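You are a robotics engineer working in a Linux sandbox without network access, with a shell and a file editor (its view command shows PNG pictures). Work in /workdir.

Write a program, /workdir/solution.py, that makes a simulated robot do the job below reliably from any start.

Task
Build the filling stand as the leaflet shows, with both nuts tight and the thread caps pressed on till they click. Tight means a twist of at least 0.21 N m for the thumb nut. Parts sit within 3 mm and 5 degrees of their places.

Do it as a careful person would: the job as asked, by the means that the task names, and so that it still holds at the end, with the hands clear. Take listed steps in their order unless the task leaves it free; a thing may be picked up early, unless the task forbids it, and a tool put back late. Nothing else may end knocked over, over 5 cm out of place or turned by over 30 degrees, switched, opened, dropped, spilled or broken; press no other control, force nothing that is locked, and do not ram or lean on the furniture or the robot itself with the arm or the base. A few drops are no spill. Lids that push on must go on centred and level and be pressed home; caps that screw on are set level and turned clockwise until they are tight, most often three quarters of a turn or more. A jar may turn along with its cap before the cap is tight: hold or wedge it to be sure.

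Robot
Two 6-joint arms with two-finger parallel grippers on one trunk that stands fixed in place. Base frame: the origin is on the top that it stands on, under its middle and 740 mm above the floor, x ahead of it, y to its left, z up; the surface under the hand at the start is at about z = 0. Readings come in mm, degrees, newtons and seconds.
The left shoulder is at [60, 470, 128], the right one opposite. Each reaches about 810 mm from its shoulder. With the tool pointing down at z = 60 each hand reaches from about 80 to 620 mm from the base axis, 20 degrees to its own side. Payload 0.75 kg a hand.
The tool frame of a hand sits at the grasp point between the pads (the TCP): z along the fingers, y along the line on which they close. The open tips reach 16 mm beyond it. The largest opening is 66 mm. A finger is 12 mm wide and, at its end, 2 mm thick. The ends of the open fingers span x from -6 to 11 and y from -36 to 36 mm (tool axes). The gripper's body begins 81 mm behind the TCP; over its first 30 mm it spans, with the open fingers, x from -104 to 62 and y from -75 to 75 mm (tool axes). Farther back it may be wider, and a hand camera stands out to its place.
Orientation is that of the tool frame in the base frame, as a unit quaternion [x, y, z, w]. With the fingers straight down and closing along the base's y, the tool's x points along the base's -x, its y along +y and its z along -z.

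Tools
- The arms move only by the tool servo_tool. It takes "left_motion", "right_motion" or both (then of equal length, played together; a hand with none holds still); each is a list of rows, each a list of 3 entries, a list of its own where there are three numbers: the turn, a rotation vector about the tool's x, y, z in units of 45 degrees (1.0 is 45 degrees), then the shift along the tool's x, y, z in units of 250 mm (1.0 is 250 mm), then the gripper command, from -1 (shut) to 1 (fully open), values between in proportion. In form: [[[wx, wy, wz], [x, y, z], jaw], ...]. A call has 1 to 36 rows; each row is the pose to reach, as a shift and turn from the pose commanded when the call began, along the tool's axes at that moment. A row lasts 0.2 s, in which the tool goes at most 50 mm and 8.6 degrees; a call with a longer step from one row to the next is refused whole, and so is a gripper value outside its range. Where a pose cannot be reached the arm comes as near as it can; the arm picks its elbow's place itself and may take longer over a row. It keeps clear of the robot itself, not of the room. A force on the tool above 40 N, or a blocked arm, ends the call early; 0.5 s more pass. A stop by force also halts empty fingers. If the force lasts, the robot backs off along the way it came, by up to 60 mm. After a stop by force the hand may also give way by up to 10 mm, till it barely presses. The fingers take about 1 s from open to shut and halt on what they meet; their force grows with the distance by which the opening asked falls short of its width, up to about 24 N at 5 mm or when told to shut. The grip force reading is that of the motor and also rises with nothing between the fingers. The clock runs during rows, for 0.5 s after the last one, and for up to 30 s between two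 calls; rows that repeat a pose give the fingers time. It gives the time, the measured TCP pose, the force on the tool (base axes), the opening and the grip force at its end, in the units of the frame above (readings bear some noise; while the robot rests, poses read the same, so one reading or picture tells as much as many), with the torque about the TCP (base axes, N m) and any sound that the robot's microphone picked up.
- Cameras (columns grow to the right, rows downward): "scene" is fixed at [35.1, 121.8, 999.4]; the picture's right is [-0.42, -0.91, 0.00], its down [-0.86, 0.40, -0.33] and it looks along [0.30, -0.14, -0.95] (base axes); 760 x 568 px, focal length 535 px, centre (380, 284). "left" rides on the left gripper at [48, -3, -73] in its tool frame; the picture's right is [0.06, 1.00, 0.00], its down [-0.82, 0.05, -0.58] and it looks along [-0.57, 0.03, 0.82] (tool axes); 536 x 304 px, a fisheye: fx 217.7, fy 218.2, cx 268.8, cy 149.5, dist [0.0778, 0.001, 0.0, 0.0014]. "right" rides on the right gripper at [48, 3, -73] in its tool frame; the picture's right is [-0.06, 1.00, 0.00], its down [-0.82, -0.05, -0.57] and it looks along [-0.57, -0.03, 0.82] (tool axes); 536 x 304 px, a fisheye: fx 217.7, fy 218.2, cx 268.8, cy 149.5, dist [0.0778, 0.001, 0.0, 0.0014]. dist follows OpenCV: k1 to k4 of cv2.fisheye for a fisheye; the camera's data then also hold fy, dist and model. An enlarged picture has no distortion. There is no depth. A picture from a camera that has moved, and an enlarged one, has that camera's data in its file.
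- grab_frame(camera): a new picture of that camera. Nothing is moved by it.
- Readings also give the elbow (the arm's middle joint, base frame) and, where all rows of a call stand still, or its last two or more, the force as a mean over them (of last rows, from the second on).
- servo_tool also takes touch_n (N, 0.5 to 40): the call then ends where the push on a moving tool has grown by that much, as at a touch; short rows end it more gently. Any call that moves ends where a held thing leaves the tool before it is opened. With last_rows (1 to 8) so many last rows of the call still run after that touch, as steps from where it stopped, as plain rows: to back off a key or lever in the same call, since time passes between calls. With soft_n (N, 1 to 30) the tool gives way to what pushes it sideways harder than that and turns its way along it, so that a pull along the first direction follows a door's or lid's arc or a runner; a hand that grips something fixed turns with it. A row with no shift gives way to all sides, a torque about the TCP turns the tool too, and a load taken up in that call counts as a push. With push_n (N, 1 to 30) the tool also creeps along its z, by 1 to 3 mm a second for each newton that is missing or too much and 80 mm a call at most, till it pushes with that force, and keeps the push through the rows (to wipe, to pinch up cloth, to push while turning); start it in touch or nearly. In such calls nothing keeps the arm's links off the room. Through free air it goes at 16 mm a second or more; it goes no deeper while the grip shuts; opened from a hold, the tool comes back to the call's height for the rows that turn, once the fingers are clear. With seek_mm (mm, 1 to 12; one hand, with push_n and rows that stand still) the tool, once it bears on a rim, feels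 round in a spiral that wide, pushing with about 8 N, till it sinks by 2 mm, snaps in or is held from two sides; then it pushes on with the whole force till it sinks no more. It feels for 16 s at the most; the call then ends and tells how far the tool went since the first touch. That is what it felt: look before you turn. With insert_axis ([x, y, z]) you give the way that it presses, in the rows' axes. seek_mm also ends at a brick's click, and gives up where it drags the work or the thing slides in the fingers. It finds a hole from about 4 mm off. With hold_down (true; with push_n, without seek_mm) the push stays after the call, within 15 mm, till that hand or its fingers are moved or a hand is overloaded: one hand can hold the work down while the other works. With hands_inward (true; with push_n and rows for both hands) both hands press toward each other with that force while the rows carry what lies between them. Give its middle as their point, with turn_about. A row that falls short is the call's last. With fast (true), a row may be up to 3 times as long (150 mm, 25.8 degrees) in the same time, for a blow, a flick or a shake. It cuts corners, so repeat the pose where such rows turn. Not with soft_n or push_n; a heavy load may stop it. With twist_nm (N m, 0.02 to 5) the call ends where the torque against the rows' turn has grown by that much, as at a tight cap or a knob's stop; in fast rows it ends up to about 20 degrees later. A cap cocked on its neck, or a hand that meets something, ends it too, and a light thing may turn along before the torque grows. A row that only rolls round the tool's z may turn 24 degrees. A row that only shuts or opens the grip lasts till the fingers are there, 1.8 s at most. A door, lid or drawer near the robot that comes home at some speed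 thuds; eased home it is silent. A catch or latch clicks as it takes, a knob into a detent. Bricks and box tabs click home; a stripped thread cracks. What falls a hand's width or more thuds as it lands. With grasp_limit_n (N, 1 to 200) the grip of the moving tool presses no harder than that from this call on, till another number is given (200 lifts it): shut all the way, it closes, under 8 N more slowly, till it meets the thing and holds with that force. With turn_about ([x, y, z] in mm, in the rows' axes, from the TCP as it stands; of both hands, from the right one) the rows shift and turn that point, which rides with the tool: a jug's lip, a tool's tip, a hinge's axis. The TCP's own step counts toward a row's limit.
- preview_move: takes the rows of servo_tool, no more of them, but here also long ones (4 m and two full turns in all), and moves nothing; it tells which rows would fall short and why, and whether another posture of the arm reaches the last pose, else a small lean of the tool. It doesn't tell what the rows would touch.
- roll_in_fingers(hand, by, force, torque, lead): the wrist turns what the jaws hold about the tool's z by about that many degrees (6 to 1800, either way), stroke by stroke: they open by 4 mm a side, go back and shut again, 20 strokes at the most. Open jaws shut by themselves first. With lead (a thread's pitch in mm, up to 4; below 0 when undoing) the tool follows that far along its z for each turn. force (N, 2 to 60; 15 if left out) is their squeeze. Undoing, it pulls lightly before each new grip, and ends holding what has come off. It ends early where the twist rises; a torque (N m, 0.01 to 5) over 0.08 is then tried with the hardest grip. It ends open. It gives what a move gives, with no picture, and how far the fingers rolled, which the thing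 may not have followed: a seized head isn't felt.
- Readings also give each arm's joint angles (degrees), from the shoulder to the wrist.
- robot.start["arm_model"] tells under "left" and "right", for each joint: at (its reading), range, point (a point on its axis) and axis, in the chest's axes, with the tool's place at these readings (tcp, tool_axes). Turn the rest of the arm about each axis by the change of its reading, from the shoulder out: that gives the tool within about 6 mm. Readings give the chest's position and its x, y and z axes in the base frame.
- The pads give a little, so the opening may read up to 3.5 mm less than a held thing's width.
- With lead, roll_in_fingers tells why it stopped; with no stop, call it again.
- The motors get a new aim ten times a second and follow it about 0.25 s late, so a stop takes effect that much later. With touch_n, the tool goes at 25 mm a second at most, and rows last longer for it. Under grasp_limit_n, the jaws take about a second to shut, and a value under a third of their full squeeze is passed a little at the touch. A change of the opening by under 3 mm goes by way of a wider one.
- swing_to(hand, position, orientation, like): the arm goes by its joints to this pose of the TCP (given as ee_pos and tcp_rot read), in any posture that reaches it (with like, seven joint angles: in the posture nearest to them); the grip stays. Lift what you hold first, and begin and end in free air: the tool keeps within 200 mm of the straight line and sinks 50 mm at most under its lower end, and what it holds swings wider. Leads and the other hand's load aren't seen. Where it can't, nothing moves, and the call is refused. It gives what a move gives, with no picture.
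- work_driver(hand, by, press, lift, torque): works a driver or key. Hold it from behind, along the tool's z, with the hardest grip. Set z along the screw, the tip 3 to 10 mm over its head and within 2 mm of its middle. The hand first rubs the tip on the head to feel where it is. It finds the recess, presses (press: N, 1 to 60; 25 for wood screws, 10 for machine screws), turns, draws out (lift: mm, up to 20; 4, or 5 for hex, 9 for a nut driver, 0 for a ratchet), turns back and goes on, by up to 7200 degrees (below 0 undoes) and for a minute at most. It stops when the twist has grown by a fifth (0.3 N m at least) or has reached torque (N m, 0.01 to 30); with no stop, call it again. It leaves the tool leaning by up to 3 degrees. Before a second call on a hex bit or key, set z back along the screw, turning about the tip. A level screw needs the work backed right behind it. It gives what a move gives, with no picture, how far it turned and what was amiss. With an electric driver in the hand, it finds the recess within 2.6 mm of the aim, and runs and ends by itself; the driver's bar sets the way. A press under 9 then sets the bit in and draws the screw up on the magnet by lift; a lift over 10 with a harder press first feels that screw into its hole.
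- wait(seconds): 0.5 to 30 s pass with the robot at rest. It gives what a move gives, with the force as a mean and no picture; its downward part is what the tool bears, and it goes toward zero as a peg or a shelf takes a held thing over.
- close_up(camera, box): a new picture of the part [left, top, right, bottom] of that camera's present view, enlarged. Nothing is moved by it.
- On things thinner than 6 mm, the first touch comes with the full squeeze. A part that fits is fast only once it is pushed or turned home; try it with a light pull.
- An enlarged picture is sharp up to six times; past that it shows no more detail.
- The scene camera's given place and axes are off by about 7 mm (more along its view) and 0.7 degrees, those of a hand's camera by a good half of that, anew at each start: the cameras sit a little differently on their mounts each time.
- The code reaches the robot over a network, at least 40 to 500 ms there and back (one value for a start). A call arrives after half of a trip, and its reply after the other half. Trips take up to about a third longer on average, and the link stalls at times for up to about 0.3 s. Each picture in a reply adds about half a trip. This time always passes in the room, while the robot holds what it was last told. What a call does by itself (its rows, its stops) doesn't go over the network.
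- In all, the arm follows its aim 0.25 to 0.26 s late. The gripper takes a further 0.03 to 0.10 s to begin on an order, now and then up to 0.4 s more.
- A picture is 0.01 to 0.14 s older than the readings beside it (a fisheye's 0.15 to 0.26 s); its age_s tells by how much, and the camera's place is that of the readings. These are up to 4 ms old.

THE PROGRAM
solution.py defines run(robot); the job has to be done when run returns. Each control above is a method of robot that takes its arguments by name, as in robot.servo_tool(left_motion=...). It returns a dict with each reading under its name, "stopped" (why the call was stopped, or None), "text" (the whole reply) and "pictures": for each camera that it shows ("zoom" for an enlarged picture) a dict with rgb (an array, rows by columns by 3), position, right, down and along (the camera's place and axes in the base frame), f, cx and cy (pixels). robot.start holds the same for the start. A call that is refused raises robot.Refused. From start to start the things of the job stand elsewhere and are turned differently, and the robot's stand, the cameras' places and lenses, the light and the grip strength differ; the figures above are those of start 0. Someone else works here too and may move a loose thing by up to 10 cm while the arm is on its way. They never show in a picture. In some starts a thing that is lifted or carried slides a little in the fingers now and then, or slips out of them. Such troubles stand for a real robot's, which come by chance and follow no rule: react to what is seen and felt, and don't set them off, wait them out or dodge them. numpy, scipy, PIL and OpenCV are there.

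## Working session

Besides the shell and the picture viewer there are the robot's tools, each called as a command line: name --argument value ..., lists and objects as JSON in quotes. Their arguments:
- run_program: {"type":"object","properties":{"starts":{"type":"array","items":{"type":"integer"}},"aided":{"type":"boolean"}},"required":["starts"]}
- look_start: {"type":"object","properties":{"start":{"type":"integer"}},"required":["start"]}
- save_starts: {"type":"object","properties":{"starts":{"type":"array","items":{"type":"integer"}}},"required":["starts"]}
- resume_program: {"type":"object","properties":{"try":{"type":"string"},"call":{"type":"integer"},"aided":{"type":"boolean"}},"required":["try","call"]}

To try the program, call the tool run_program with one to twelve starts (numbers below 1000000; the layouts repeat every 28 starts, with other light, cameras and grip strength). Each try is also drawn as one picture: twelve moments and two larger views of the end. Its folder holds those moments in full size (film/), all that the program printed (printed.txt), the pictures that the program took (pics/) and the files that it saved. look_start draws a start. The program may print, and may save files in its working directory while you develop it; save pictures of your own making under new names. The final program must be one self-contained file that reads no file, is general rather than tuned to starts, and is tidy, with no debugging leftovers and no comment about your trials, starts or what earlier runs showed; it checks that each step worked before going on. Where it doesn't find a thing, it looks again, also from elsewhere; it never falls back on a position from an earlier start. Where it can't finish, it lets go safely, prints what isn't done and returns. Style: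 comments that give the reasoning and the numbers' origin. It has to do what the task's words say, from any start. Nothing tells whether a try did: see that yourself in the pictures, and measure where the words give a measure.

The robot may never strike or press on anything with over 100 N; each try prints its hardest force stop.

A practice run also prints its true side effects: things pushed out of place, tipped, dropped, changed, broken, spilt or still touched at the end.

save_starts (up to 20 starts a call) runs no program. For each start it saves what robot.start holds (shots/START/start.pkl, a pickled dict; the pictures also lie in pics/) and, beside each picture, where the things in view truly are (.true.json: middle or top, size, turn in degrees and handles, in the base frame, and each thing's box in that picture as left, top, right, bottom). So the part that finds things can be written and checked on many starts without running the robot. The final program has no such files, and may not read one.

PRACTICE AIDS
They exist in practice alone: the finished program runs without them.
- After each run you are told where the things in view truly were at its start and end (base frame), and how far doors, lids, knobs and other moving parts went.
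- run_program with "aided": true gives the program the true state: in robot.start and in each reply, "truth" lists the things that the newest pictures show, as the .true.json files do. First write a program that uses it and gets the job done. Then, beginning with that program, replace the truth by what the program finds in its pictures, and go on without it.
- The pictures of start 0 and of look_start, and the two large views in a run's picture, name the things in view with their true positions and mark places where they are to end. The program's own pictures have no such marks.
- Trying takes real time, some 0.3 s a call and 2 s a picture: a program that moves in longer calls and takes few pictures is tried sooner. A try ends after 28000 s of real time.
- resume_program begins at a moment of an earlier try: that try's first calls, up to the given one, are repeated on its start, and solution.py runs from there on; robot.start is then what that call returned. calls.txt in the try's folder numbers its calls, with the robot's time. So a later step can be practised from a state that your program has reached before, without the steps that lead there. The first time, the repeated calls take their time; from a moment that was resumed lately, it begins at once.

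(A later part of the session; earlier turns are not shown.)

```bash
cd /workdir; cat src/h_hands.py
```

```text
# -------------------------------------------------------------------------------------- skills

SEEN = 0.3                          # the share of its edges that a part shows where it truly is
# How far a part may have slid in the fingers, been pushed on the table, or missed its seat.
SLID, PUSHED, MISSED = spread(3, 4, 6, 3), spread(4, 0, 0, 2), spread(4, 6, 7, 2)
SNUG = spread(0.5, 0.2, 0.1, 0.15)  # the play in a seat
PITCH, RUN_DOWN = 1.25, 7.7         # of a nut's thread; a nut slides freely down to this height
TIGHT = 0.37                        # N m: the 0.21 asked, 0.07 of friction in the reading, and a margin
STIFFNESS = 0.018 / DEG             # N m by which the twist grows as the wrist turns against a seated nut


class Hands:
    """Looking, taking a part, fitting it and making it fast, with checks at every turn."""

    def __init__(self, robot):
        self.robot = robot
        self.arms = [Arm(robot, "right"), Arm(robot, "left")]
        self.world = World(self.arms, robot.start)
        self.whole = View(robot.start["pictures"]["scene"])

    # Looking.

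    def snap(self, arm, box):
        camera = arm.side if arm else "scene"
        return self.world.view(self.robot.close_up(camera=camera, box=[int(v) for v in box])["pictures"]["zoom"], arm)

    def look(self, arm, part):
        """A picture from the hand, some 75 degrees wide, centred on the part's row."""
        camera = self.world.tool(arm) @ self.world.mounts[arm]
        x, y, z = carry(inv(camera) @ self.world.where(part), part.shape.heart[None])[0]
        lens = self.robot.start["pictures"][arm.side]
        row = np.clip(lens["cy"] + lens["f"] * np.arctan2(y, z), 20, 284)
        return self.snap(arm, [118, row - 20, 418, row + 20])

    def overlook(self, points, margin):
        """A picture from the scene camera, enlarged to these points and so many pixels round them."""
        uv, size = self.whole.project(points), self.whole.size
        return self.snap(None, [*np.clip(uv.min(0) - margin, 0, size - 40), *np.clip(uv.max(0) + margin, 40, size)])

    def inspect(self, arm, part, doubt, from_above=False):
        """Fits a part to new pictures, and with it the stand if it is on it or about to be.
        Tells whether the part showed; a stand that doesn't show where it was is a Trouble."""
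        world = self.world
        stand = world.stand() if part.holder else []
        parts = [part] + [p for p in stand if p is not part and not p.shape.clear]
        suspects = {part: doubt, **{base: PUSHED for base in stand[:1]}}
        refit = lambda view: world.refit(view, parts, suspects, SEEN * (np.arange(len(parts)) == 0))
        shares = refit(self.look(arm, part))
        if from_above or not shares[0] >= SEEN:
            shares = np.fmax(shares, refit(self.overlook(carry(world.where(part), part.shape.skin), 25)))
        if np.isfinite(shares[1:]).any() and np.nanmax(shares[1:]) < SEEN:
            stand[0].sure = False
            raise Trouble("the stand is not where it was")
        return shares[0] >= SEEN

    # Moving.

    def expect(self, arm, stopped):
        """After a move: a held part must still fill the fingers, and nothing must have stopped the arm."""
        part = arm.load
        if part and part.kind == "cap" and arm.heard and ("snap" in arm.heard or "click" in arm.heard):
            part.fast = True
        elif part and arm.width < arm.held - 4:
            arm.load = part.holder = part.T = None
            raise Trouble(f"the {part.kind} has slipped out of the fingers")
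        if stopped:
            raise Trouble(f"the {arm.side} arm was stopped: {stopped}")

    def move(self, arm, path, step=36.0):
        if not np.isfinite(path).all():
            raise Trouble(f"that is out of the {arm.side} arm's reach")
        self.expect(arm, arm.follow(path, step))

    def drive(self, arm, T):
        goal = self.world.posture(arm, T)
        self.move(arm, route(self.world, arm, goal) if np.isfinite(goal).all() else goal)

    def park(self, arm):
        """Ahead of its own foot, the arm is out of the other one's way and of the scene camera's."""
        T = pose([230, 530 * arm.out, 330], pointing_down(10 * DEG * arm.out))
        if norm((self.world.tool(arm) - T)[:3, 3]) > 30:
            self.drive(arm, T)

    def travel(self, arm, T):
        for other in self.arms:
            if other is not arm:
                self.park(other)
        self.drive(arm, T)

    def slide(self, arm, T, step=12.0):
        """Moves the tool in a straight line."""
        here = self.world.tool(arm)
        twist = to_twist(inv(here) @ T)
        shares = np.linspace(0, 1, 2 + int(norm(twist[:3]) / 20))[1:]
        self.move(arm, self.world.posture(arm, here @ from_twist(np.outer(shares, twist))), step)

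    def lift(self, arm, height, step=16.0):
        self.move(arm, climb(arm, arm.q)[1:1 + int(np.ceil(height / 20))], step=step)

    def settle(self, arm, point, target, within, heights, heading=None):
        """Brings a point of the tool over a target: within so many mm, between two heights.
        Shoulder and elbow stick and then jump by millimetres, so the wrist does the fine work.
        If the heights leave a gap, the point will sink on the arc that the shoulder alone gives.
        `heading` is a direction on the tool and the one it is to have; it counts at 100 mm."""
        for tries in range(16):
            T, J = self.world.tool(arm), arm.jacobian(self.world.true_joints(arm, arm.q), point)
            miss, change = target - carry(T, point[None])[0], np.zeros(6)
            # If it takes long, the fingertips may be resting on something, so the heights creep up.
            low, high = np.add(heights, 0.3 * max(tries - 4, 0))
            rise = 0.0 if low < -miss[2] < high else miss[2] + (low + high) / 2
            miss -= J[1, :3] / J[1, 2] * (miss[2] if heights[0] > 0 else rise)
            miss[2] = np.cross(T[:3, :3] @ heading[0], heading[1])[2] if heading else 0
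            off = norm(miss * [1, 1, 100])
            if not rise and off < within * (1 + tries / 10):
                return
            # A straight wrist can't steer both ways; then the swivel, and at last the elbow, helps.
            pair = next((p for p in ([3, 4], [0, 4]) if norm(J[p, :2], -2) > 90), [0, 2])
            joints = pair + [5] * bool(heading)
            change[joints] = np.linalg.lstsq(J[joints][:, [0, 1, 5][:len(joints)]].T, miss[:len(joints)], rcond=None)[0]
            change = change.clip(-1.5 * DEG, 1.5 * DEG)
            change[1] = np.clip(bool(rise) * (rise - change @ J[:, 2]) / J[1, 2], -1.5 * DEG, 1.5 * DEG)
            self.expect(arm, arm.nudge(change))
        if off > within + 4 or abs(rise) > 8:
            raise Trouble(f"the {arm.side} hand does not get to where it should")

    def sink(self, arm, point, height, pushes=4):
        """Lowers a point of the tool to a height by the shoulder alone. Where it lands on something,
        each further push is about 2 N harder, from some 4 N on. Gives what is left of the way."""
        left = lambda: carry(self.world.tool(arm), point[None])[0, 2] - height
        idle, lever = 0, -arm.jacobian(arm.q, point)[1, 2]
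        arm.aim_big_joints_at_rest()
        while left() > 0 and idle < pushes and not (arm.load and arm.load.fast):
            before, shoulder = left(), arm.q[1]
            self.expect(arm, arm.nudge(np.eye(6)[1] * (min(before, 2) + idle + 0.5) / lever, free=False))
            idle = idle + 1 if min(before - left(), (arm.q[1] - shoulder) * lever) < 0.3 else 0
        return left()

    # Handling.

    def pick(self, plan):
        world, arm, part, handling = self.world, plan.arm, plan.part, HANDLING[plan.part.kind]
        grip, width = handling.grips[plan.grip], handling.widths[plan.grip]
        grasp = lambda: world.where(part) @ handling.spins[plan.pick_spin] @ grip
        arm.opening = open_for(width)
        part.tried.append(grasp())
        self.travel(arm, raised(grasp(), HOVER))
        world.unsettle(part, spread(1, 0, 0))
        if not self.inspect(arm, part, PUSHED):
            part.sure = False
            raise Trouble(f"the {part.kind} is not where it was")
        self.slide(arm, raised(grasp(), 1.5))
        self.settle(arm, PAD, carry(grasp(), PAD[None])[0], 1.0, (-2, 2))
        held = inv(world.tool(arm)) @ grasp() @ inv(grip)
        self.expect(arm, arm.grip(0, grasp_limit_n=handling.squeeze))
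        # The pads give by up to 3.5 mm.
        if not -4.5 < arm.width - width < 2:
            met, part.sure = arm.width, False
            arm.grip(open_for(width))
            raise Trouble(f"the fingers met {met:.0f} mm instead of the {part.kind}")
        # The fingers centre it between them; along them it stays where it was.
        pads = carry(grip, PAD[None])
        held[1, 3] -= carry(held, pads)[0, 1]
        height = max(HOVER, handling.clear + 14) if part.holder else HOVER
        part.origin = part.origin if part.holder else world.where(part)
        world.put(part, held, np.array([1, 0.4, 0.8, 0.7 * DEG, 1.5 * DEG, 0.7 * DEG * bool(part.shape.boxes)]), arm, pads[0])
        arm.load, arm.held, part.seated = part, arm.width, False
        self.lift(arm, height)

    def place(self, plan):
        """Fits the held part into its seat and lets go; it is let go only when it is down."""
        world, arm, part, seat, handling = self.world, plan.arm, plan.part, plan.seat, HANDLING[plan.part.kind]
        clear, entry, foot = (handling.clear, handling.entry, handling.foot) if seat.holder else (31, 0, 0)
        seated = lambda: seat_pose(world, seat) @ handling.spins[plan.place_spin]
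        over = lambda height: raised(seated(), height) @ inv(world.on_holder(part))
        height = lambda: world.where(part)[2, 3] - seated()[2, 3]
        part.tried.append(over(0))
        self.travel(arm, over(clear + 14))
        for attempt in range(4):
            if seat.holder and seat.holder.kind == "funnel":
                world.unsettle(seat.holder, spread(0.7, 0, 0.4))            # it has play in the rail
            if not self.inspect(arm, part, SLID, from_above=attempt > 0 or bool(part.shape.boxes)) and seat.holder:
                raise Trouble(f"the {part.kind} doesn't show in the fingers")
            nose, floor, part.fast = world.on_holder(part)[:3, 3], seated()[2, 3], False
            heading = (world.on_holder(part)[:3, 0], seated()[:3, 0]) if part.shape.boxes else None
            self.slide(arm, over(entry + foot + 6))
            self.settle(arm, nose, raised(seated(), entry)[:3, 3], 0.4 if seat.holder else 1.5, (foot + 2, foot + 7), heading)
            self.sink(arm, nose, floor + max(entry - (7 if part.kind == "nut" else 4), 0.5))
            entered = lambda: height() < max(entry - 2.8, 2) or part.fast or not seat.holder
            if not entered() and attempt > 1 and seat.holder.kind != "funnel":
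                arm.send([arm.aim] * 2, push_n=4, seek_mm=4, insert_axis=(-world.tool(arm)[2, :3]).tolist())
                self.expect(arm, None)
            # A nut slides down by its own weight; pushed on, it would tip in the fingertips and jam.
            if entered() and (part.kind == "nut" or not seat.holder):
                return self.release(plan)
            if entered():
                if height() > 12:
                    self.slide(arm, over(3.0), step=8.0)
                # A cap is pushed on until it snaps, which takes about 10 N.
                left = self.sink(arm, nose, floor - 2, 8) - 2 if part.kind == "cap" else self.sink(arm, nose, floor + 0.3)
                # If it is well in and stops short, it has slid in the fingers or binds, and drops home when let go.
                if part.fast or left < (2.5 if part.kind == "cap" else np.clip(0.45 * entry, 2.5, 12)):
                    return self.release(plan)
            self.slide(arm, over(clear + 14))
            world.unsettle(part, SLID / 4)
            world.unsettle(world.stand()[0], PUSHED / 4)
        raise Trouble(f"the {part.kind} does not go in")

    def release(self, plan):
        """Opens the fingers, draws back, and looks whether the part sits as the task asks."""
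        world, arm, part, seat = self.world, plan.arm, plan.part, plan.seat
        arm.load, above = None, (inv(seat_pose(world, seat)) @ world.where(part))[2, 3]
        doubt = spread(0.7, 0.5, 0.6, 0.3 * bool(part.shape.boxes)) if seat.holder else STANDING
        world.put(part, seat.T, doubt, seat.holder)
        part.sure = False
        self.expect(arm, arm.grip(open_for(HANDLING[part.kind].widths[plan.grip])))
        self.lift(arm, HOVER)
        part.sure = self.inspect(arm, part, MISSED, from_above=bool(part.shape.boxes))
        if not part.sure and above > 5:
            world.put(part, raised(seat.T, above), doubt, seat.holder)
            part.sure = self.inspect(arm, part, MISSED)
        off = inv(seat.T) @ world.on_holder(part)
        if part.kind == "nut":                   # anywhere on its stud will do, as turning takes it down
            part.seated = bool(seat.holder) and norm(off[:2, 3]) < 3
        else:
            # A clear part is placed less exactly by a picture; but if it isn't down, it is 13 mm up.
            near = norm(off[:3, 3]) < (7 if part.shape.clear else 3)
            part.seated = bool(seat.holder) and (part.fast if part.kind == "cap" else near and between(off[:3, 2], Z) < 4 * DEG)
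            if part.seated and part.kind != "funnel":    # the seat holds it more exactly than the picture tells
                world.put(part, seat.T, SNUG, seat.holder)

    def tighten(self, nut, home):
        """Runs a nut down to its seat at height `home`, stroke by stroke. A stop on torque comes so
        late that it would drag the stand round. So the wrist turns swiftly only while the nut is
        surely free, 2.2 mm or more over its seat by the pictures, and feels its way from there."""
        world = self.world
        arm, lean, first, last = plan_strokes(world, nut)
        start = lambda: over_nut(world, arm, nut, lean, [first])[0]
        middle = lambda: carry(world.where(nut), NUT_GRIP * Z[None])[0]
        arm.opening, reckoned, lead = open_for(28), RUN_DOWN, PITCH / (2 * np.pi)
        # At full stretch the hand can rise only on the shoulder's arc.
        self.travel(arm, world.tool(arm, start() - 2.5 * DEG * np.eye(6)[1]))
        for _ in range(int(1.5 * RUN_DOWN / lead / (last - first)) + 5):
            world.unsettle(nut, spread(0, 1.5, 0))
            if not self.inspect(arm, nut, MISSED):
                nut.sure = False
                raise Trouble("the nut is not on its stud")
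            height = world.on_holder(nut)[2, 3] - home
            window = (-2.5 - np.clip(height - 1, 0, 3), 2.5)
            if norm(carry(world.tool(arm), PAD[None] * Z)[0] - middle()) > 10:
                self.move(arm, [start()], 12.0)
            self.settle(arm, PAD * Z, middle(), 0.7, window)
            self.expect(arm, arm.grip(0, grasp_limit_n=200))
            free = min(first + (min(height, reckoned + 0.5) - 2.2) / lead, last)
            if arm.width > 22:
                # Until the thread has caught, the hand presses down; then it just follows more easily.
                stopped = arm.roll(max(free, arm.q[5]), 8 * DEG, 1.2 if height > RUN_DOWN - 1 else 0.5, twist_nm=0.08)
                nut.fast = bool(stopped or free < last) and self.wrench(arm, last) and height < 4
            reckoned = height - (arm.q[5] - first) * lead
            LOG('   stroke from %.1f to %.0f twist %.2f w %.1f lean %.0f' % (height, arm.q[5] / DEG, arm.twist, arm.width, lean / DEG), carry(inv(world.where(nut)) @ world.tool(arm), PAD[None] * Z)[0].round(1))
            arm.opening = open_for(28)
            self.expect(arm, arm.roll(arm.q[5], DEG))
            if nut.fast:
                world.put(nut, pose(nut.T[:3, 3] * [1, 1, 0] + home * Z), SNUG, nut.holder)
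                return self.lift(arm, HOVER)
            self.settle(arm, PAD * Z, middle(), 2.5, (window[0], 6))
            self.expect(arm, arm.roll(first, 20 * DEG))
        raise Trouble("the nut does not get tight")

    def wrench(self, arm, last):
        """Turns on by steps, each of which could not quite bring the twist to TIGHT, until the
        nut bears that twist or the stroke ends. Once the twist rises, the stroke may go 30 degrees farther."""
        twists = [0.1]
        while arm.width > 22 and len(twists) < 45 and arm.q[5] < last + 30 * DEG * (twists[-1] > TIGHT / 2):
            step = np.clip(0.75 * (TIGHT - twists[-1]) / STIFFNESS, 2 * DEG, 14 * DEG)
            if arm.send(arm.aim + np.outer([0.5, 1, 1], step * np.eye(6)[5])):
                break
            twists.append(arm.twist)
            LOG('   wrench %.2f aim-q %.2f q %.1f w %.1f' % (arm.twist, (arm.aim[5] - arm.q[5]) / DEG, arm.q[5] / DEG, arm.width))
            # A weak grip may slip a little below the mark.
            if np.mean(twists[-2:]) > TIGHT or (len(twists) > 6 and np.mean(twists[-6:]) > TIGHT - 0.06):
                return True
        return False
```

```bash
cd /workdir; cat src/i_job.py
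```

```text
# ----------------------------------------------------------------------------------------- job

FLAT = ("base", "tray", "rail")
# Where the hands look from: x, y, z of the TCP, then heading, lean and roll. Each spot of the
# table shows from three sides or more, and the fingers pass over the finished stand.
LOOKOUTS = {
    "right": [(230, -300, 330, 35, 10, 0), (340, -230, 320, 125, 0, 0), (290, -110, 310, 70, 25, 0),
              (300, -220, 360, 20, 5, -20), (340, -270, 320, -50, 0, 0), (400, -400, 320, 10, 10, 0),
              (210, -400, 320, -60, 0, 0), (200, -240, 310, 165, 0, 0)],
    "left": [(340, 220, 320, -20, 5, 0), (420, 230, 320, 0, 15, 0), (290, 110, 310, -70, 20, 0),
             (230, 140, 350, -25, 10, -15), (210, 210, 320, -150, 0, 0)]}
MOVED = spread(45, 0, 0, 9)         # by someone else
NUT_HOME = SHOULDER + 50 + 8        # on the post's shoulder stand the spacer and the rail


class Job:
    """Finds the things and goes through the leaflet's steps."""

    def __init__(self, robot):
        self.robot, self.hands = robot, Hands(robot)
        self.world, self.arms = self.hands.world, self.hands.arms
        self.base, self.tray, self.rail, self.leaflet = map(self.world.add, (*FLAT, "leaflet"))
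        for kind, (count, *_) in LOOSE.items():
            for _ in range(count):
                self.world.add(kind)
        self.hues, self.surveys, self.plan = None, 0, None

    def all(self, kind):
        return [part for part in self.world.parts if part.kind == kind]

    def pictures(self):
        """The table from the scene camera, whole and in six tiles, and from the free hands.
        Every survey looks from somewhat other places than the one before."""
        hands = self.hands
        for arm in self.arms:
            hands.park(arm)
        scene = [self.world.view(self.robot.grab_frame(camera="scene")["pictures"]["scene"])]
        for x, y in itertools.product((190, 510), (-410, -115, 180)):
            scene.append(hands.overlook(np.array(list(itertools.product((x - 150, x + 150), (y - 140, y + 140), (0, 60)))), 0))
        close, aside = [], np.sin(2.0 * self.surveys)
        for arm in self.arms:
            for x, y, z, heading, lean, roll in () if arm.load else LOOKOUTS[arm.side]:
                with contextlib.suppress(Trouble):
                    arm.opening = WIDEST
                    hands.travel(arm, pose([x - 30 * abs(aside), y, z], pointing_down((heading + 20 * aside) * DEG, lean * DEG, roll * DEG)))
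                    close.append(hands.snap(arm, [110, 0, 426, 130]))
        self.surveys += 1
        return scene, close

    def recheck(self, views, parts):
        """Loses the parts that no longer show where they were; gives those that had been seated."""
        seated = []
        for part in parts:
            if part.T is not None and not isinstance(part.holder, Arm) and not (part.holder and part.sure):
                T, holder, part.T = self.world.on_holder(part), part.holder, None
                doubt = MISSED / 2 if holder else FALLEN if T[2, 2] < 0.9 else STANDING + spread(0, 0, 0, 1) * bool(part.shape.boxes)
                if not holder and T[2, 2] >= 0.9 and not part.shape.boxes:
                    T = pose(T[:3, 3] * [1, 1, 0])      # or the errors of one survey after another would add up
                if not try_pose(self.world, views, part, T, doubt, holder) and part.seated:
                    seated.append((part, T, holder))
            part.sure = True
        return seated

    def calibrate(self, scene, close):
        """Base, tray and rail have long sharp edges. Fitting them in all pictures tells the errors
        of the cameras and arms. Pictures that show most go first, and misfits get further turns."""
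        world = self.world
        flat = [part for part in world.placed() if part.kind in FLAT and not isinstance(part.holder, Arm)]
        views = pending = scene + sorted(close, key=lambda view: -sum(map(len, world.edges(view, flat, world.x))))
        for _ in range(3):
            pending = [view for view in pending if (world.fit(view, flat, 0.4) < 0.4).any()]
        if self.surveys == 1:
            world.P *= 4            # the first fits were made about a poor guess, so they count for less
            for view in views:
                world.fit(view, flat, 0.4)

    def survey(self):
        """Looks at the whole table: checks what is known, and searches for what isn't."""
        world, (scene, close) = self.world, self.pictures()
        views = scene[1:] + close
        flat = [self.base, self.tray, self.rail]
        were = {part: world.where(part)[:2, 3] for part in flat if part in world.placed()}
        built = self.tray.holder is self.base
        for doubt in (MOVED / 3, MOVED) * built:
            world.refit(scene[0], [part for part in world.stand() if not part.shape.clear], {self.base: doubt}, 0)
        seated = self.recheck(scene, flat[built:])
        self.base.sure = True
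        for part in flat:
            if part.T is None:
                # A thing that was seen before has been moved by 100 mm at the most.
                region = were[part][:, None] + [-130, 130] if part in were else ((180, 620), (-320, 100))
                T = find_flat(world, scene[:1], part.kind, region, 24 if self.surveys == 1 else 90)
                if T is not None:
                    world.put(part, T, spread(10, 0.5 if part is self.rail else 0.1, 0.05, 2))
                    part.seated = False
        if self.base.T is None:
            raise Trouble("the base is not to be seen")
        self.calibrate(scene, close)
        if self.leaflet.T is None:
            T = find_flat(world, scene[:1] + close[:3], "leaflet", self.base.T[:2, 3:] + [[180, 330], [-140, 140]], 24)
            if T is not None:
                world.put(self.leaflet, T, spread(3, 1, 1, 1))
                world.fit(scene[0], [self.leaflet])
        seated += self.recheck(views, [part for part in world.parts if part.kind in LOOSE])
        for kind in LOOSE:
            find_loose(world, views, kind)
        # A part that was felt to be down in its seat, and is nowhere else, is merely hidden there.
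        for part, T, holder in seated:
            part.seated = part.T is None
            if part.seated:
                world.put(part, T, MISSED / 4, holder)
        if self.hues is None and self.leaflet.T is not None:
            self.hues = colours_on_leaflet(world, views, self.leaflet)
        world.clutter = Clutter(world, views)

    def by_colour(self, kind):
        """Funnels or lids in the order of the leaflet's colours, from left to right."""
        parts = sorted(self.all(kind), key=lambda part: part.hue)
        return [parts[rank] for rank in np.argsort(np.argsort(self.hues))]

    def seats(self, kind):
        """Where the parts of a step go. The heights are those at which the parts come to rest."""
        at = lambda x, z: pose([x, 0, z])
        if kind in ("funnel", "lid"):
            holders = [self.rail] * 3 if kind == "funnel" else self.by_colour("funnel")
            places = [at(x, -23) for x in POCKETS] if kind == "funnel" else [at(0, 71.5)] * 3
            return [Seat(holder, T, [part]) for holder, T, part in zip(holders, places, self.by_colour(kind))]
        places = {"tray": [(self.base, at(0, PLATE))], "bottle": [(self.tray, at(x, 4)) for x in POCKETS],
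                  "spacer": [(self.base, at(x, SHOULDER)) for x in POSTS], "rail": [(self.base, at(0, SHOULDER + 50))],
                  "nut": [(self.base, at(x, NUT_HOME + RUN_DOWN)) for x in POSTS],
                  "cap": [(self.base, at(x, STUD_TOP - 10)) for x in POSTS],
                  "strainer": [(funnel, at(0, 58)) for funnel in self.all("funnel")]}[kind]
        return [Seat(holder, T, self.all(kind)) for holder, T in places]

    def advance(self, kind):
        """Does the next thing that this step needs; tells whether the step is complete."""
        world, hands = self.world, self.hands
        needed = [self.base, self.leaflet] + self.all(kind)
        if not all(part.sure for part in world.parts) or any(part.T is None for part in needed) or (kind == "funnel" and not self.hues):
            self.survey()
            return False
        if self.plan and self.plan.arm.load:
            # What would not go in gets one more go, then is set down to be taken anew.
            plan, self.plan = self.plan, self.set_down(self.plan)
            hands.place(plan)
            return False
        for nut in self.all("nut"):
            if nut.seated and not nut.fast:
                hands.tighten(nut, NUT_HOME)
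                return False
        seats = [seat for seat in self.seats(kind) if not any(p.seated and p is occupant(world, seat) for p in seat.takers)]
        if seats:
            self.plan = choose(world, seats)
            hands.pick(self.plan)
            hands.place(self.plan)
        return not seats

    def set_down(self, plan):
        """The plan with the part's old place for a seat, or else the nearest free spot of the table."""
        world, part = self.world, plan.part
        spots = [] if part.shape.boxes else free_spots(world, part, world.where(part)[None, :3, 3], 12)
        if world.vacant(carry(part.origin, part.shape.skin)).all():
            spots.insert(0, Seat(None, part.origin, [part]))
        costs = [Grasps(world, plan.arm, part, spot.T, None, False).costs[plan.grip] for spot in spots]
        merits = [max(cost.min(), 2 * RELAY) for cost in costs]
        if not np.isfinite(merits).any():
            return plan
        return plan._replace(seat=spots[np.argmin(merits)], place_spin=costs[np.argmin(merits)].argmin())

    def draw_back(self):
        """After a trouble, any hand that is low goes straight up."""
        for arm in self.arms:
            with contextlib.suppress(Trouble):
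                if not arm.load and arm.opening < 1:
                    arm.grip(min(arm.width + 14, WIDEST))
                if self.world.tool(arm)[2, 3] < 290:
                    self.hands.lift(arm, min(310 - self.world.tool(arm)[2, 3], 60 if self.surveys else 200))

    def step(self, kind):
        """Works at a step until it is complete. If the same trouble comes twice running, the model
        may be wrong, so the table is surveyed again; after five times it is given up."""
        troubles = []
        for _ in range(26):
            try:
                if self.advance(kind):
                    return True
            except (Trouble, ValueError, IndexError, self.robot.Refused) as trouble:
                print(f"{kind}: {trouble}")
                troubles.append(str(trouble))
                self.draw_back()
                if troubles[-5:] == troubles[-1:] * 5:
                    break
                self.base.sure &= troubles[-2:] != troubles[-1:] * 2
        return False

    def build(self):
        steps = ["tray", "bottle", "spacer", "rail", "nut", "cap", "funnel", "strainer", "lid"]
        for arm in self.arms:
            arm.regain_aim()
        self.draw_back()
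        while steps and self.step(steps[0]):
            steps.pop(0)
        for arm in self.arms:
            with contextlib.suppress(Trouble):
                if arm.load:
                    self.hands.place(self.set_down(self.plan))
                self.hands.park(arm)
        print("Not done: " + ", ".join(steps) if steps else "The filling stand is built.")


def run(robot):
    Job(robot).build()
```

```bash
cd /workdir; cat src/e_world.py src/d_view.py
```

```text
# --------------------------------------------------------------------------------------- world

def spread(xy, z, tilt, spin=0.0):
    """Standard deviations of a pose's six numbers, from millimetres and degrees."""
    return np.array([xy, xy, z, tilt * DEG, tilt * DEG, spin * DEG])


# An arm's readings are off by a constant in each joint (most at the wrist), by a sag that grows
# with the lever, by a small rest that changes over some 40 degrees of travel, and by where its
# foot truly stands. The cameras' doubts are those that the robot's description gives.
OFFSET_DOUBT = np.array([0.7, 0.6, 0.6, 2.0, 2.0, 2.4]) * DEG
SAG_DOUBT, DRIFT_DOUBT, DRIFT_LENGTH = np.full(6, 0.3 * DEG), np.full(6, 0.1 * DEG), 40 * DEG
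FOOT_DOUBT, MOUNT_DOUBT, SCENE_DOUBT = spread(6, 2, 0.2), spread(2.8, 5, 0.35, 0.35), spread(6, 10, 0.6, 0.6)
Errors = collections.namedtuple("Errors", "offset sag drift foot mount")


class Part:
    """A thing whose pose is a part of the filter's state. It rests on the table (holder None),
    on another part, or in an arm's hand, and T is its pose on that holder (None if lost).
    sure: it was there when last looked for; seated: it is in a seat; fast: tight or clicked;
    origin: where it was taken off the table; tried: the tool's poses in earlier goes at it."""

    def __init__(self, kind, slots):
        self.kind, self.shape, self.slots = kind, SHAPES[kind], slots
        self.holder = self.T = self.hue = self.pivot = self.origin = None
        self.sure, self.seated, self.fast, self.tried = True, False, False, []


class World:
    """The Kalman filter over the errors of arms and cameras and the poses of all parts."""

    def __init__(self, arms, start):
        self.arms, self.parts, self.dice = arms, [], np.random.default_rng(0)
        self.x, self.P = np.zeros(0), np.zeros((0, 0))
        self.clutter = None
        self.scene = self.new_slots(SCENE_DOUBT)
        self.errors, self.mounts, self.drifted_at = {}, {}, {}
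        for arm in arms:
            self.errors[arm] = Errors(*map(self.new_slots, (OFFSET_DOUBT, SAG_DOUBT, DRIFT_DOUBT, FOOT_DOUBT, MOUNT_DOUBT)))
            self.mounts[arm] = inv(arm.tool(arm.q)) @ camera_pose(start["pictures"][arm.side])
            self.drifted_at[arm] = arm.q

    def new_slots(self, doubt):
        slots = len(self.x) + np.arange(6)
        self.x, self.P = np.pad(self.x, (0, 6)), np.pad(self.P, (0, 6))
        self.P[slots, slots] = doubt ** 2
        return slots

    def add(self, kind):
        self.parts.append(Part(kind, self.new_slots(np.zeros(6))))
        return self.parts[-1]

    def placed(self):
        """The parts whose place is known."""
        known = lambda part: part.T is not None and (not isinstance(part.holder, Part) or known(part.holder))
        return [part for part in self.parts if known(part)]

    def stand(self):
        """The base, and what has been put on it."""
        return [part for part in self.placed() if part.kind == "base" or isinstance(part.holder, Part)]

    def put(self, part, T, doubt, holder=None, pivot=np.zeros(3)):
        """Starts the part's estimate anew, at a pose on its holder; if it tilts, then about the pivot."""
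        part.T, part.holder, part.pivot = T, holder, pivot
        self.x[part.slots] = self.P[part.slots] = self.P[:, part.slots] = 0
        self.P[part.slots, part.slots] = doubt ** 2

    def unsettle(self, part, doubt):
        self.P[part.slots, part.slots] += doubt ** 2

    def true_joints(self, arm, q, x=None):
        x, slots = self.x if x is None else x, self.errors[arm]
        return q + x[..., slots.offset] + x[..., slots.drift] + x[..., slots.sag] * arm.lever(q)

    def foot(self, arm, x=None):
        shift = from_twist((self.x if x is None else x)[..., self.errors[arm].foot])
        return pose(arm.shoulder) @ shift @ pose(-arm.shoulder)

    def tool(self, arm, q=None, x=None):
        """Where the tool truly is when the joints read q."""
        return self.foot(arm, x) @ arm.tool(self.true_joints(arm, arm.q if q is None else q, x))

    def posture(self, arm, T):
        """What the joints must read so that the tool truly is at T; NaN if they can't."""
        q = arm.solve(inv(self.foot(arm)) @ T)
        q = 2 * q - self.true_joints(arm, q)
        return np.where(((q > LOWEST) & (q < HIGHEST)).all(-1, keepdims=True), q, np.nan)

    def arm_solids(self, arm, x=None):
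        foot = self.foot(arm, x)
        return [(foot @ T, solid) for T, solid in arm_solids(arm, self.true_joints(arm, arm.q, x), arm.width)]

    def camera(self, view, x):
        if view.arm is None:
            return view.given @ from_twist(x[..., self.scene])
        return self.tool(view.arm, view.q, x) @ self.mounts[view.arm] @ from_twist(x[..., self.errors[view.arm].mount])

    def on_holder(self, part, x=None):
        return part.T @ pose(part.pivot) @ from_twist((self.x if x is None else x)[..., part.slots]) @ pose(-part.pivot)

    def where(self, part, x=None):
        T = self.on_holder(part, x)
        if isinstance(part.holder, Arm):
            return self.tool(part.holder, None, x) @ T
        return self.where(part.holder, x) @ T if part.holder else T

    def view(self, picture, arm=None):
        if arm is None:
            view = View(picture)
        else:
            # The camera's place is read more finely than the tool's, and at the picture's time.
            q = arm.q
            for _ in range(2):
                T = arm.tool(q)
                miss = to_twist(inv(T) @ camera_pose(picture) @ inv(self.mounts[arm])).reshape(2, 3) @ T[:3, :3].T
                weighted = arm.jacobian(q) * np.repeat([1, 100.0 ** 2], 3)
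                q = q + np.linalg.solve(weighted @ arm.jacobian(q).T + 25 * np.eye(6), weighted @ miss.ravel())
            arm.q = q
            view = View(picture, arm, q, arm.width)
        view.T = self.camera(view, self.x)
        view.others = [solid for other in self.arms if other is not arm for solid in self.arm_solids(other)]
        return view

    def screens(self, view, x=None):
        """The arms as they stood in the picture; of the camera's own arm only the fingers show."""
        if view.arm is None:
            return view.others
        T = self.tool(view.arm, view.q, x)
        return view.others + [(T @ pose(side * view.width / 2 * Y), solid) for side, solid in FINGERS.items()]

    def solids(self, parts, x=None):
        return [(T, solid) for part in parts for T in [self.where(part, x)] for solid in part.shape.solids]

    def from_clutter(self, points):
        return self.clutter.distance(points) if self.clutter else np.full(len(points), np.inf)

    def vacant(self, points):
        """Which points lie in no known part."""
        return np.all([solid.distance(carry(inv(T), points)) > 1 for T, solid in self.solids(self.placed())], 0)

    def visible(self, view, points, x=None, but=()):
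        """Which points (base frame) are in the picture and behind no arm or opaque part."""
        eye, seen = view.T[:3, 3], view.inside(view.project(points))
        rays = unit(points - eye)
        # The arms are grown a little, as their edges must not be taken for those of a part.
        screens = [(T, solid, 1.0, None) for T, solid in self.screens(view, x)]
        screens += [(T, solid, -0.1, p.shape) for p in self.placed() if not p.shape.clear and p not in but for T, solid in self.solids([p], x)]
        for T, solid, grown, shape in screens:
            to = carry(T, solid.middle[None])[0] - eye
            near = np.flatnonzero(seen & (to @ to - (rays @ to) ** 2 < (solid.radius + 2) ** 2))
            if len(near):
                own, own_eye = carry(inv(T), points[near]), carry(inv(T), eye[None])[0]
                seen[near] = ~solid.hides(own, own_eye, grown)
                if shape and shape.mouth:
                    at_top = own + (own_eye - own) * (shape.height - own[:, 2:]) / (own_eye[2] - own[:, 2:])
                    seen[near] |= (np.maximum(norm(at_top[:, :2], axis=1), norm(own[:, :2], axis=1)) < shape.mouth) & (own[:, 2] > shape.widest[1])
        return seen

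    def edges(self, view, parts, x):
        """Each part's edge samples that this view should show."""
        view.T = self.camera(view, x)
        poses = [self.where(part, x) for part in parts]
        edges = [part.shape.seen_from((inv(T) @ view.T)[:3, 3]) for part, T in zip(parts, poses)]
        seen = self.visible(view, np.vstack([carry(T, e[:, :3]) for T, e in zip(poses, edges)]), x)
        return [e[s] for e, s in zip(edges, np.split(seen, np.cumsum([len(e) for e in edges])))]

    def relative(self, view, parts, x):
        back = inv(self.camera(view, x))
        return np.stack([back @ self.where(part, x) for part in parts], -3)

    def linearise(self, view, parts, x):
        """The parts' poses in the camera's axes, and how their twists depend on the state."""
        T = self.relative(view, parts, np.vstack([x, x + 1e-5 * np.eye(len(x))]))
        D = inv(T[0]) @ T[1:] / 1e-5
        H = np.concatenate([D[..., :3, 3], (D[..., [2, 0, 1], [1, 2, 0]] - D[..., [1, 2, 0], [2, 0, 1]]) / 2], -1)
        return T[0], H.reshape(len(x), -1).T

    def drift(self, view):
        slots = self.errors[view.arm].drift
        kept = np.exp(-norm(view.q - self.drifted_at[view.arm]) / DRIFT_LENGTH)
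        self.drifted_at[view.arm] = view.q
        self.x[slots] *= kept
        self.P[slots] *= kept
        self.P[:, slots] *= kept
        self.P[slots, slots] += (1 - kept ** 2) * DRIFT_DOUBT ** 2

    def rough_fit(self, view, parts):
        """Where the state's doubt spans more than a few pixels, the nearest edges are the wrong
        ones. So states are drawn within that doubt and bred on ever sharper edge fields."""
        H = self.linearise(view, parts, self.x)[1]
        scale = np.tile([1, 1, 1, 100, 100, 100], len(parts))[:, None] * H
        sizes, ways = np.linalg.eigh(scale @ self.P @ scale.T)
        modes = (self.P @ scale.T @ ways[:, sizes > 0.01] / np.sqrt(sizes[sizes > 0.01])).T
        edges = self.edges(view, parts, self.x)
        thin = 1 + sum(map(len, edges)) // 220
        edges = [e[::thin] for e in edges]

        def pixels(draws, ahead=0.0):
            T = self.relative(view, parts, self.x + draws @ modes)
            return np.hstack([view.pixels(carry(T[:, i], e[:, :3] + ahead * e[:, 3:])) for i, e in enumerate(edges)])

        best = np.zeros((1, len(modes)))
        uv = pixels(best)
        if uv.shape[1] < 8 or not len(modes):
            return self.x
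        tangents = pixels(best, 1.0) - uv
        weight = np.minimum(norm(tangents, axis=-1), 4)
        doubt = np.median(norm(pixels(self.dice.normal(size=(30, len(modes)))) - uv, axis=-1))
        jitter = 1.3
        while jitter * doubt > 1.6:
            count = 1200 if len(best) == 1 and doubt > 8 else 400
            draws = np.vstack([best, np.resize(best, (count, len(modes))) + jitter * self.dice.normal(size=(count, len(modes)))])
            blur = max(1.0, jitter * doubt / 8)
            merit = (view.agreement(pixels(draws), tangents, blur) * weight).sum(1) / weight.sum()
            merit -= 0.004 * merit.max() * (draws ** 2).sum(1) * min(1, 6 / len(modes))
            best, jitter = draws[np.argsort(-merit)[:25]], jitter * 0.5
        return self.x + best[0] @ modes

    def fit(self, view, parts, least=0.0):
        """Fits the parts' edges to the picture. Gives each part's share of edges that were found
        (NaN if it is out of sight), and keeps the result unless a share is under `least`."""
        if view.arm:
            self.drift(view)
        x = self.rough_fit(view, parts)
        for step, reach in enumerate((5, 4, 3, 2.5, 2, 2)):
            if step % 2 == 0:
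                edges = self.edges(view, parts, x)
                H = self.linearise(view, parts, x)[1]
                PH = self.P @ H.T
            information, pull, shares = np.zeros((len(H), len(H))), np.zeros(len(H)), np.full(len(parts), np.nan)
            for i, (T, e) in enumerate(zip(self.relative(view, parts, x), edges)):
                if len(e) < 8:
                    continue
                rows, way, weight, shares[i] = self.measure(view, T, e, reach)
                own = slice(6 * i, 6 * i + 6)
                information[own, own] = rows.T @ (rows * weight[:, None])
                pull[own] = rows.T @ (weight * (way + rows @ H[own] @ (x - self.x)))
            gain = PH @ np.linalg.inv(np.eye(len(H)) + information @ H @ PH)
            x = self.x + gain @ pull
        if not (shares < least).any():
            self.x, self.P = x, self.P - gain @ information @ PH.T
            self.P = (self.P + self.P.T) / 2
        view.T = self.camera(view, self.x)
        return shares

    def refit(self, view, parts, suspects, least):
        """Like fit, but a suspect (part: doubt) that shows poorly is tried again with that doubt
        added, and taken to have shifted if it then shows clearly better."""
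        x, P = self.x.copy(), self.P.copy()
        shares = self.fit(view, parts, least)
        for part, doubt in suspects.items():
            # The base hardly shows once it is built on, so tray and rail speak for it too.
            own = np.array([p is part or (p.holder is part and bool(p.shape.boxes)) for p in parts])
            mean = lambda shares: np.nansum(shares[own]) / max(np.isfinite(shares[own]).sum(), 1)
            if 0 < mean(shares) < 0.8:
                kept, self.x, self.P = (self.x, self.P), x.copy(), P.copy()
                self.unsettle(part, doubt)
                wider, others = self.P.copy(), self.fit(view, parts, least)
                # What shows through a clear part is easily taken for it.
                if mean(others) > max(mean(shares) + (0.2 if part.shape.clear else 0.12), 0.4):
                    shares, P = others, wider
                else:
                    self.x, self.P = kept
        return shares

    @staticmethod
    def measure(view, T, edges, reach):
        """Per edge sample: how a twist of the part moves it across the edge, how far off the
        edge was found, and the weight of that. Then the share of samples that lie on an edge."""
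        points = carry(T, edges[:, :3])
        uv = view.pixels(points)
        tangents = view.pixels(points + edges[:, 3:] @ T[:3, :3].T) - uv
        normals = unit(tangents[:, ::-1] * [1, -1])
        zoom = view.f / points[:, 2:]
        across = (np.c_[normals, -(normals * points[:, :2]).sum(1) / points[:, 2]] * zoom) @ T[:3, :3]
        way, clear = view.nearest_edges(uv, normals, reach)
        # An edge is placed to 0.4 pixels and the model is true to 0.2 mm. Neighbouring samples
        # err alike, so a part counts as 25 independent ones at the most.
        noise = 0.4 ** 2 + (0.2 * zoom[:, 0]) ** 2
        length = np.minimum(norm(tangents, axis=1) / 6, 1)
        weight = length * clear / (1 + way ** 2 / (noise * reach)) ** 2
        share = (length * np.minimum(2 * clear, 1) * (way ** 2 < 5 * noise)).sum() / length.sum() + 1e-6
        return np.c_[across, np.cross(edges[:, :3], across)], way, weight * min(1, 25 / (weight.sum() + 1e-9)) / noise, share


# ------------------------------------------------------------------------------------ pictures

def camera_pose(picture):
    axes = np.array([picture["right"], picture["down"], picture["along"]]).T
    return pose(picture["position"], Rotation.from_matrix(axes).as_matrix())


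def sample(image, uv):
    """Bilinear look-up of an array of pixel places; zero outside."""
    count = uv.size // 2
    places = np.zeros((count // 512 + 1, 512, 2), np.float32)       # remap takes maps of limited size
    places.reshape(-1, 2)[:count] = uv.reshape(-1, 2)
    values = cv2.remap(image, places, None, cv2.INTER_LINEAR).reshape((-1,) + image.shape[2:])
    return values[:count].reshape(uv.shape[:-1] + image.shape[2:])


def along_edges(field, u, v):
    """From an edge field: 1 where an edge runs along (u, v), -1 across, 0 on plain or busy ground."""
    return (field[..., 0] * (v * v - u * u) - 2 * field[..., 1] * u * v) / (u * u + v * v + 1e-9)


class View:
    """A picture without distortion. For a hand's camera, q and width are the arm's state."""

    def __init__(self, picture, arm=None, q=None, width=None):
        self.arm, self.q, self.width = arm, q, width
        self.others, self.free, self.bare = [], None, None
        self.given = self.T = camera_pose(picture)
        self.f, self.centre = picture["f"], np.array([picture["cx"], picture["cy"]]) - 0.5
        if "rgb" in picture:
            lab = cv2.cvtColor(np.asarray(picture["rgb"], np.float32) / 255, cv2.COLOR_RGB2Lab)
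            self.lab = cv2.GaussianBlur(lab, (0, 0), 0.6)
            self.size = np.array(lab.shape[1::-1])
            # Edges as a field of doubled angles, so that their sign doesn't count. It saturates
            # at a few times the picture's grain: a clear bottle's edge counts like a dark one.
            gx, gy = cv2.Sobel(self.lab, -1, 1, 0) / 8, cv2.Sobel(self.lab, -1, 0, 1) / 8
            field = np.dstack([(gx * gx - gy * gy).sum(2), 2 * (gx * gy).sum(2)])
            strength = norm(field, axis=2, keepdims=True)
            self.faint = max(0.8, 3 * np.sqrt(np.quantile(strength[::4, ::4], 0.3)))
            self.field = field / (strength + np.float32(self.faint ** 2))

    def pixels(self, points):
        """Where points given in the camera's axes appear."""
        return points[..., :2] * (self.f / np.maximum(points[..., 2:], 1e-3)) + self.centre

    def project(self, points):
        return self.pixels((points - self.T[:3, 3]) @ self.T[:3, :3])

    def inside(self, uv):
        return ((uv > 3) & (uv < self.size - 4)).all(-1)

    def agreement(self, uv, tangents, blur):
        return along_edges(sample(cv2.GaussianBlur(self.field, (0, 0), blur), uv), tangents[..., 0], tangents[..., 1])

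    def nearest_edges(self, uv, normals, reach):
        """The way along each normal to the best edge within reach, and how clear that is."""
        steps = np.arange(-int(reach) - 2, int(reach) + 3)
        line = uv[:, None] + steps[:, None] * normals[:, None]
        along = normals[:, None, ::-1] * [1, -1]
        profile = sum(sample(self.lab, line + k * along) for k in (-1, 0, 1)) / 3
        slope = norm(profile[:, 2:] - profile[:, :-2], axis=2) / 2
        before, peak, after, steps = slope[:, :-2], slope[:, 1:-1], slope[:, 2:], steps[2:-2]
        merit = (peak >= before) * (peak > after) * np.sqrt(peak) * np.exp(-(steps / reach) ** 2)
        best = np.arange(len(uv)), merit.argmax(1)
        before, peak, after = before[best], peak[best], after[best]
        way = steps[best[1]] + np.clip((before - after) / np.minimum(2 * (before - 2 * peak + after), -1e-6), -1, 1)
        clear = along_edges(sample(self.field, uv + way[:, None] * normals), normals[:, 1], -normals[:, 0])
        return way, np.maximum(clear, 0) ** 2 * (merit[best] > 0)
```

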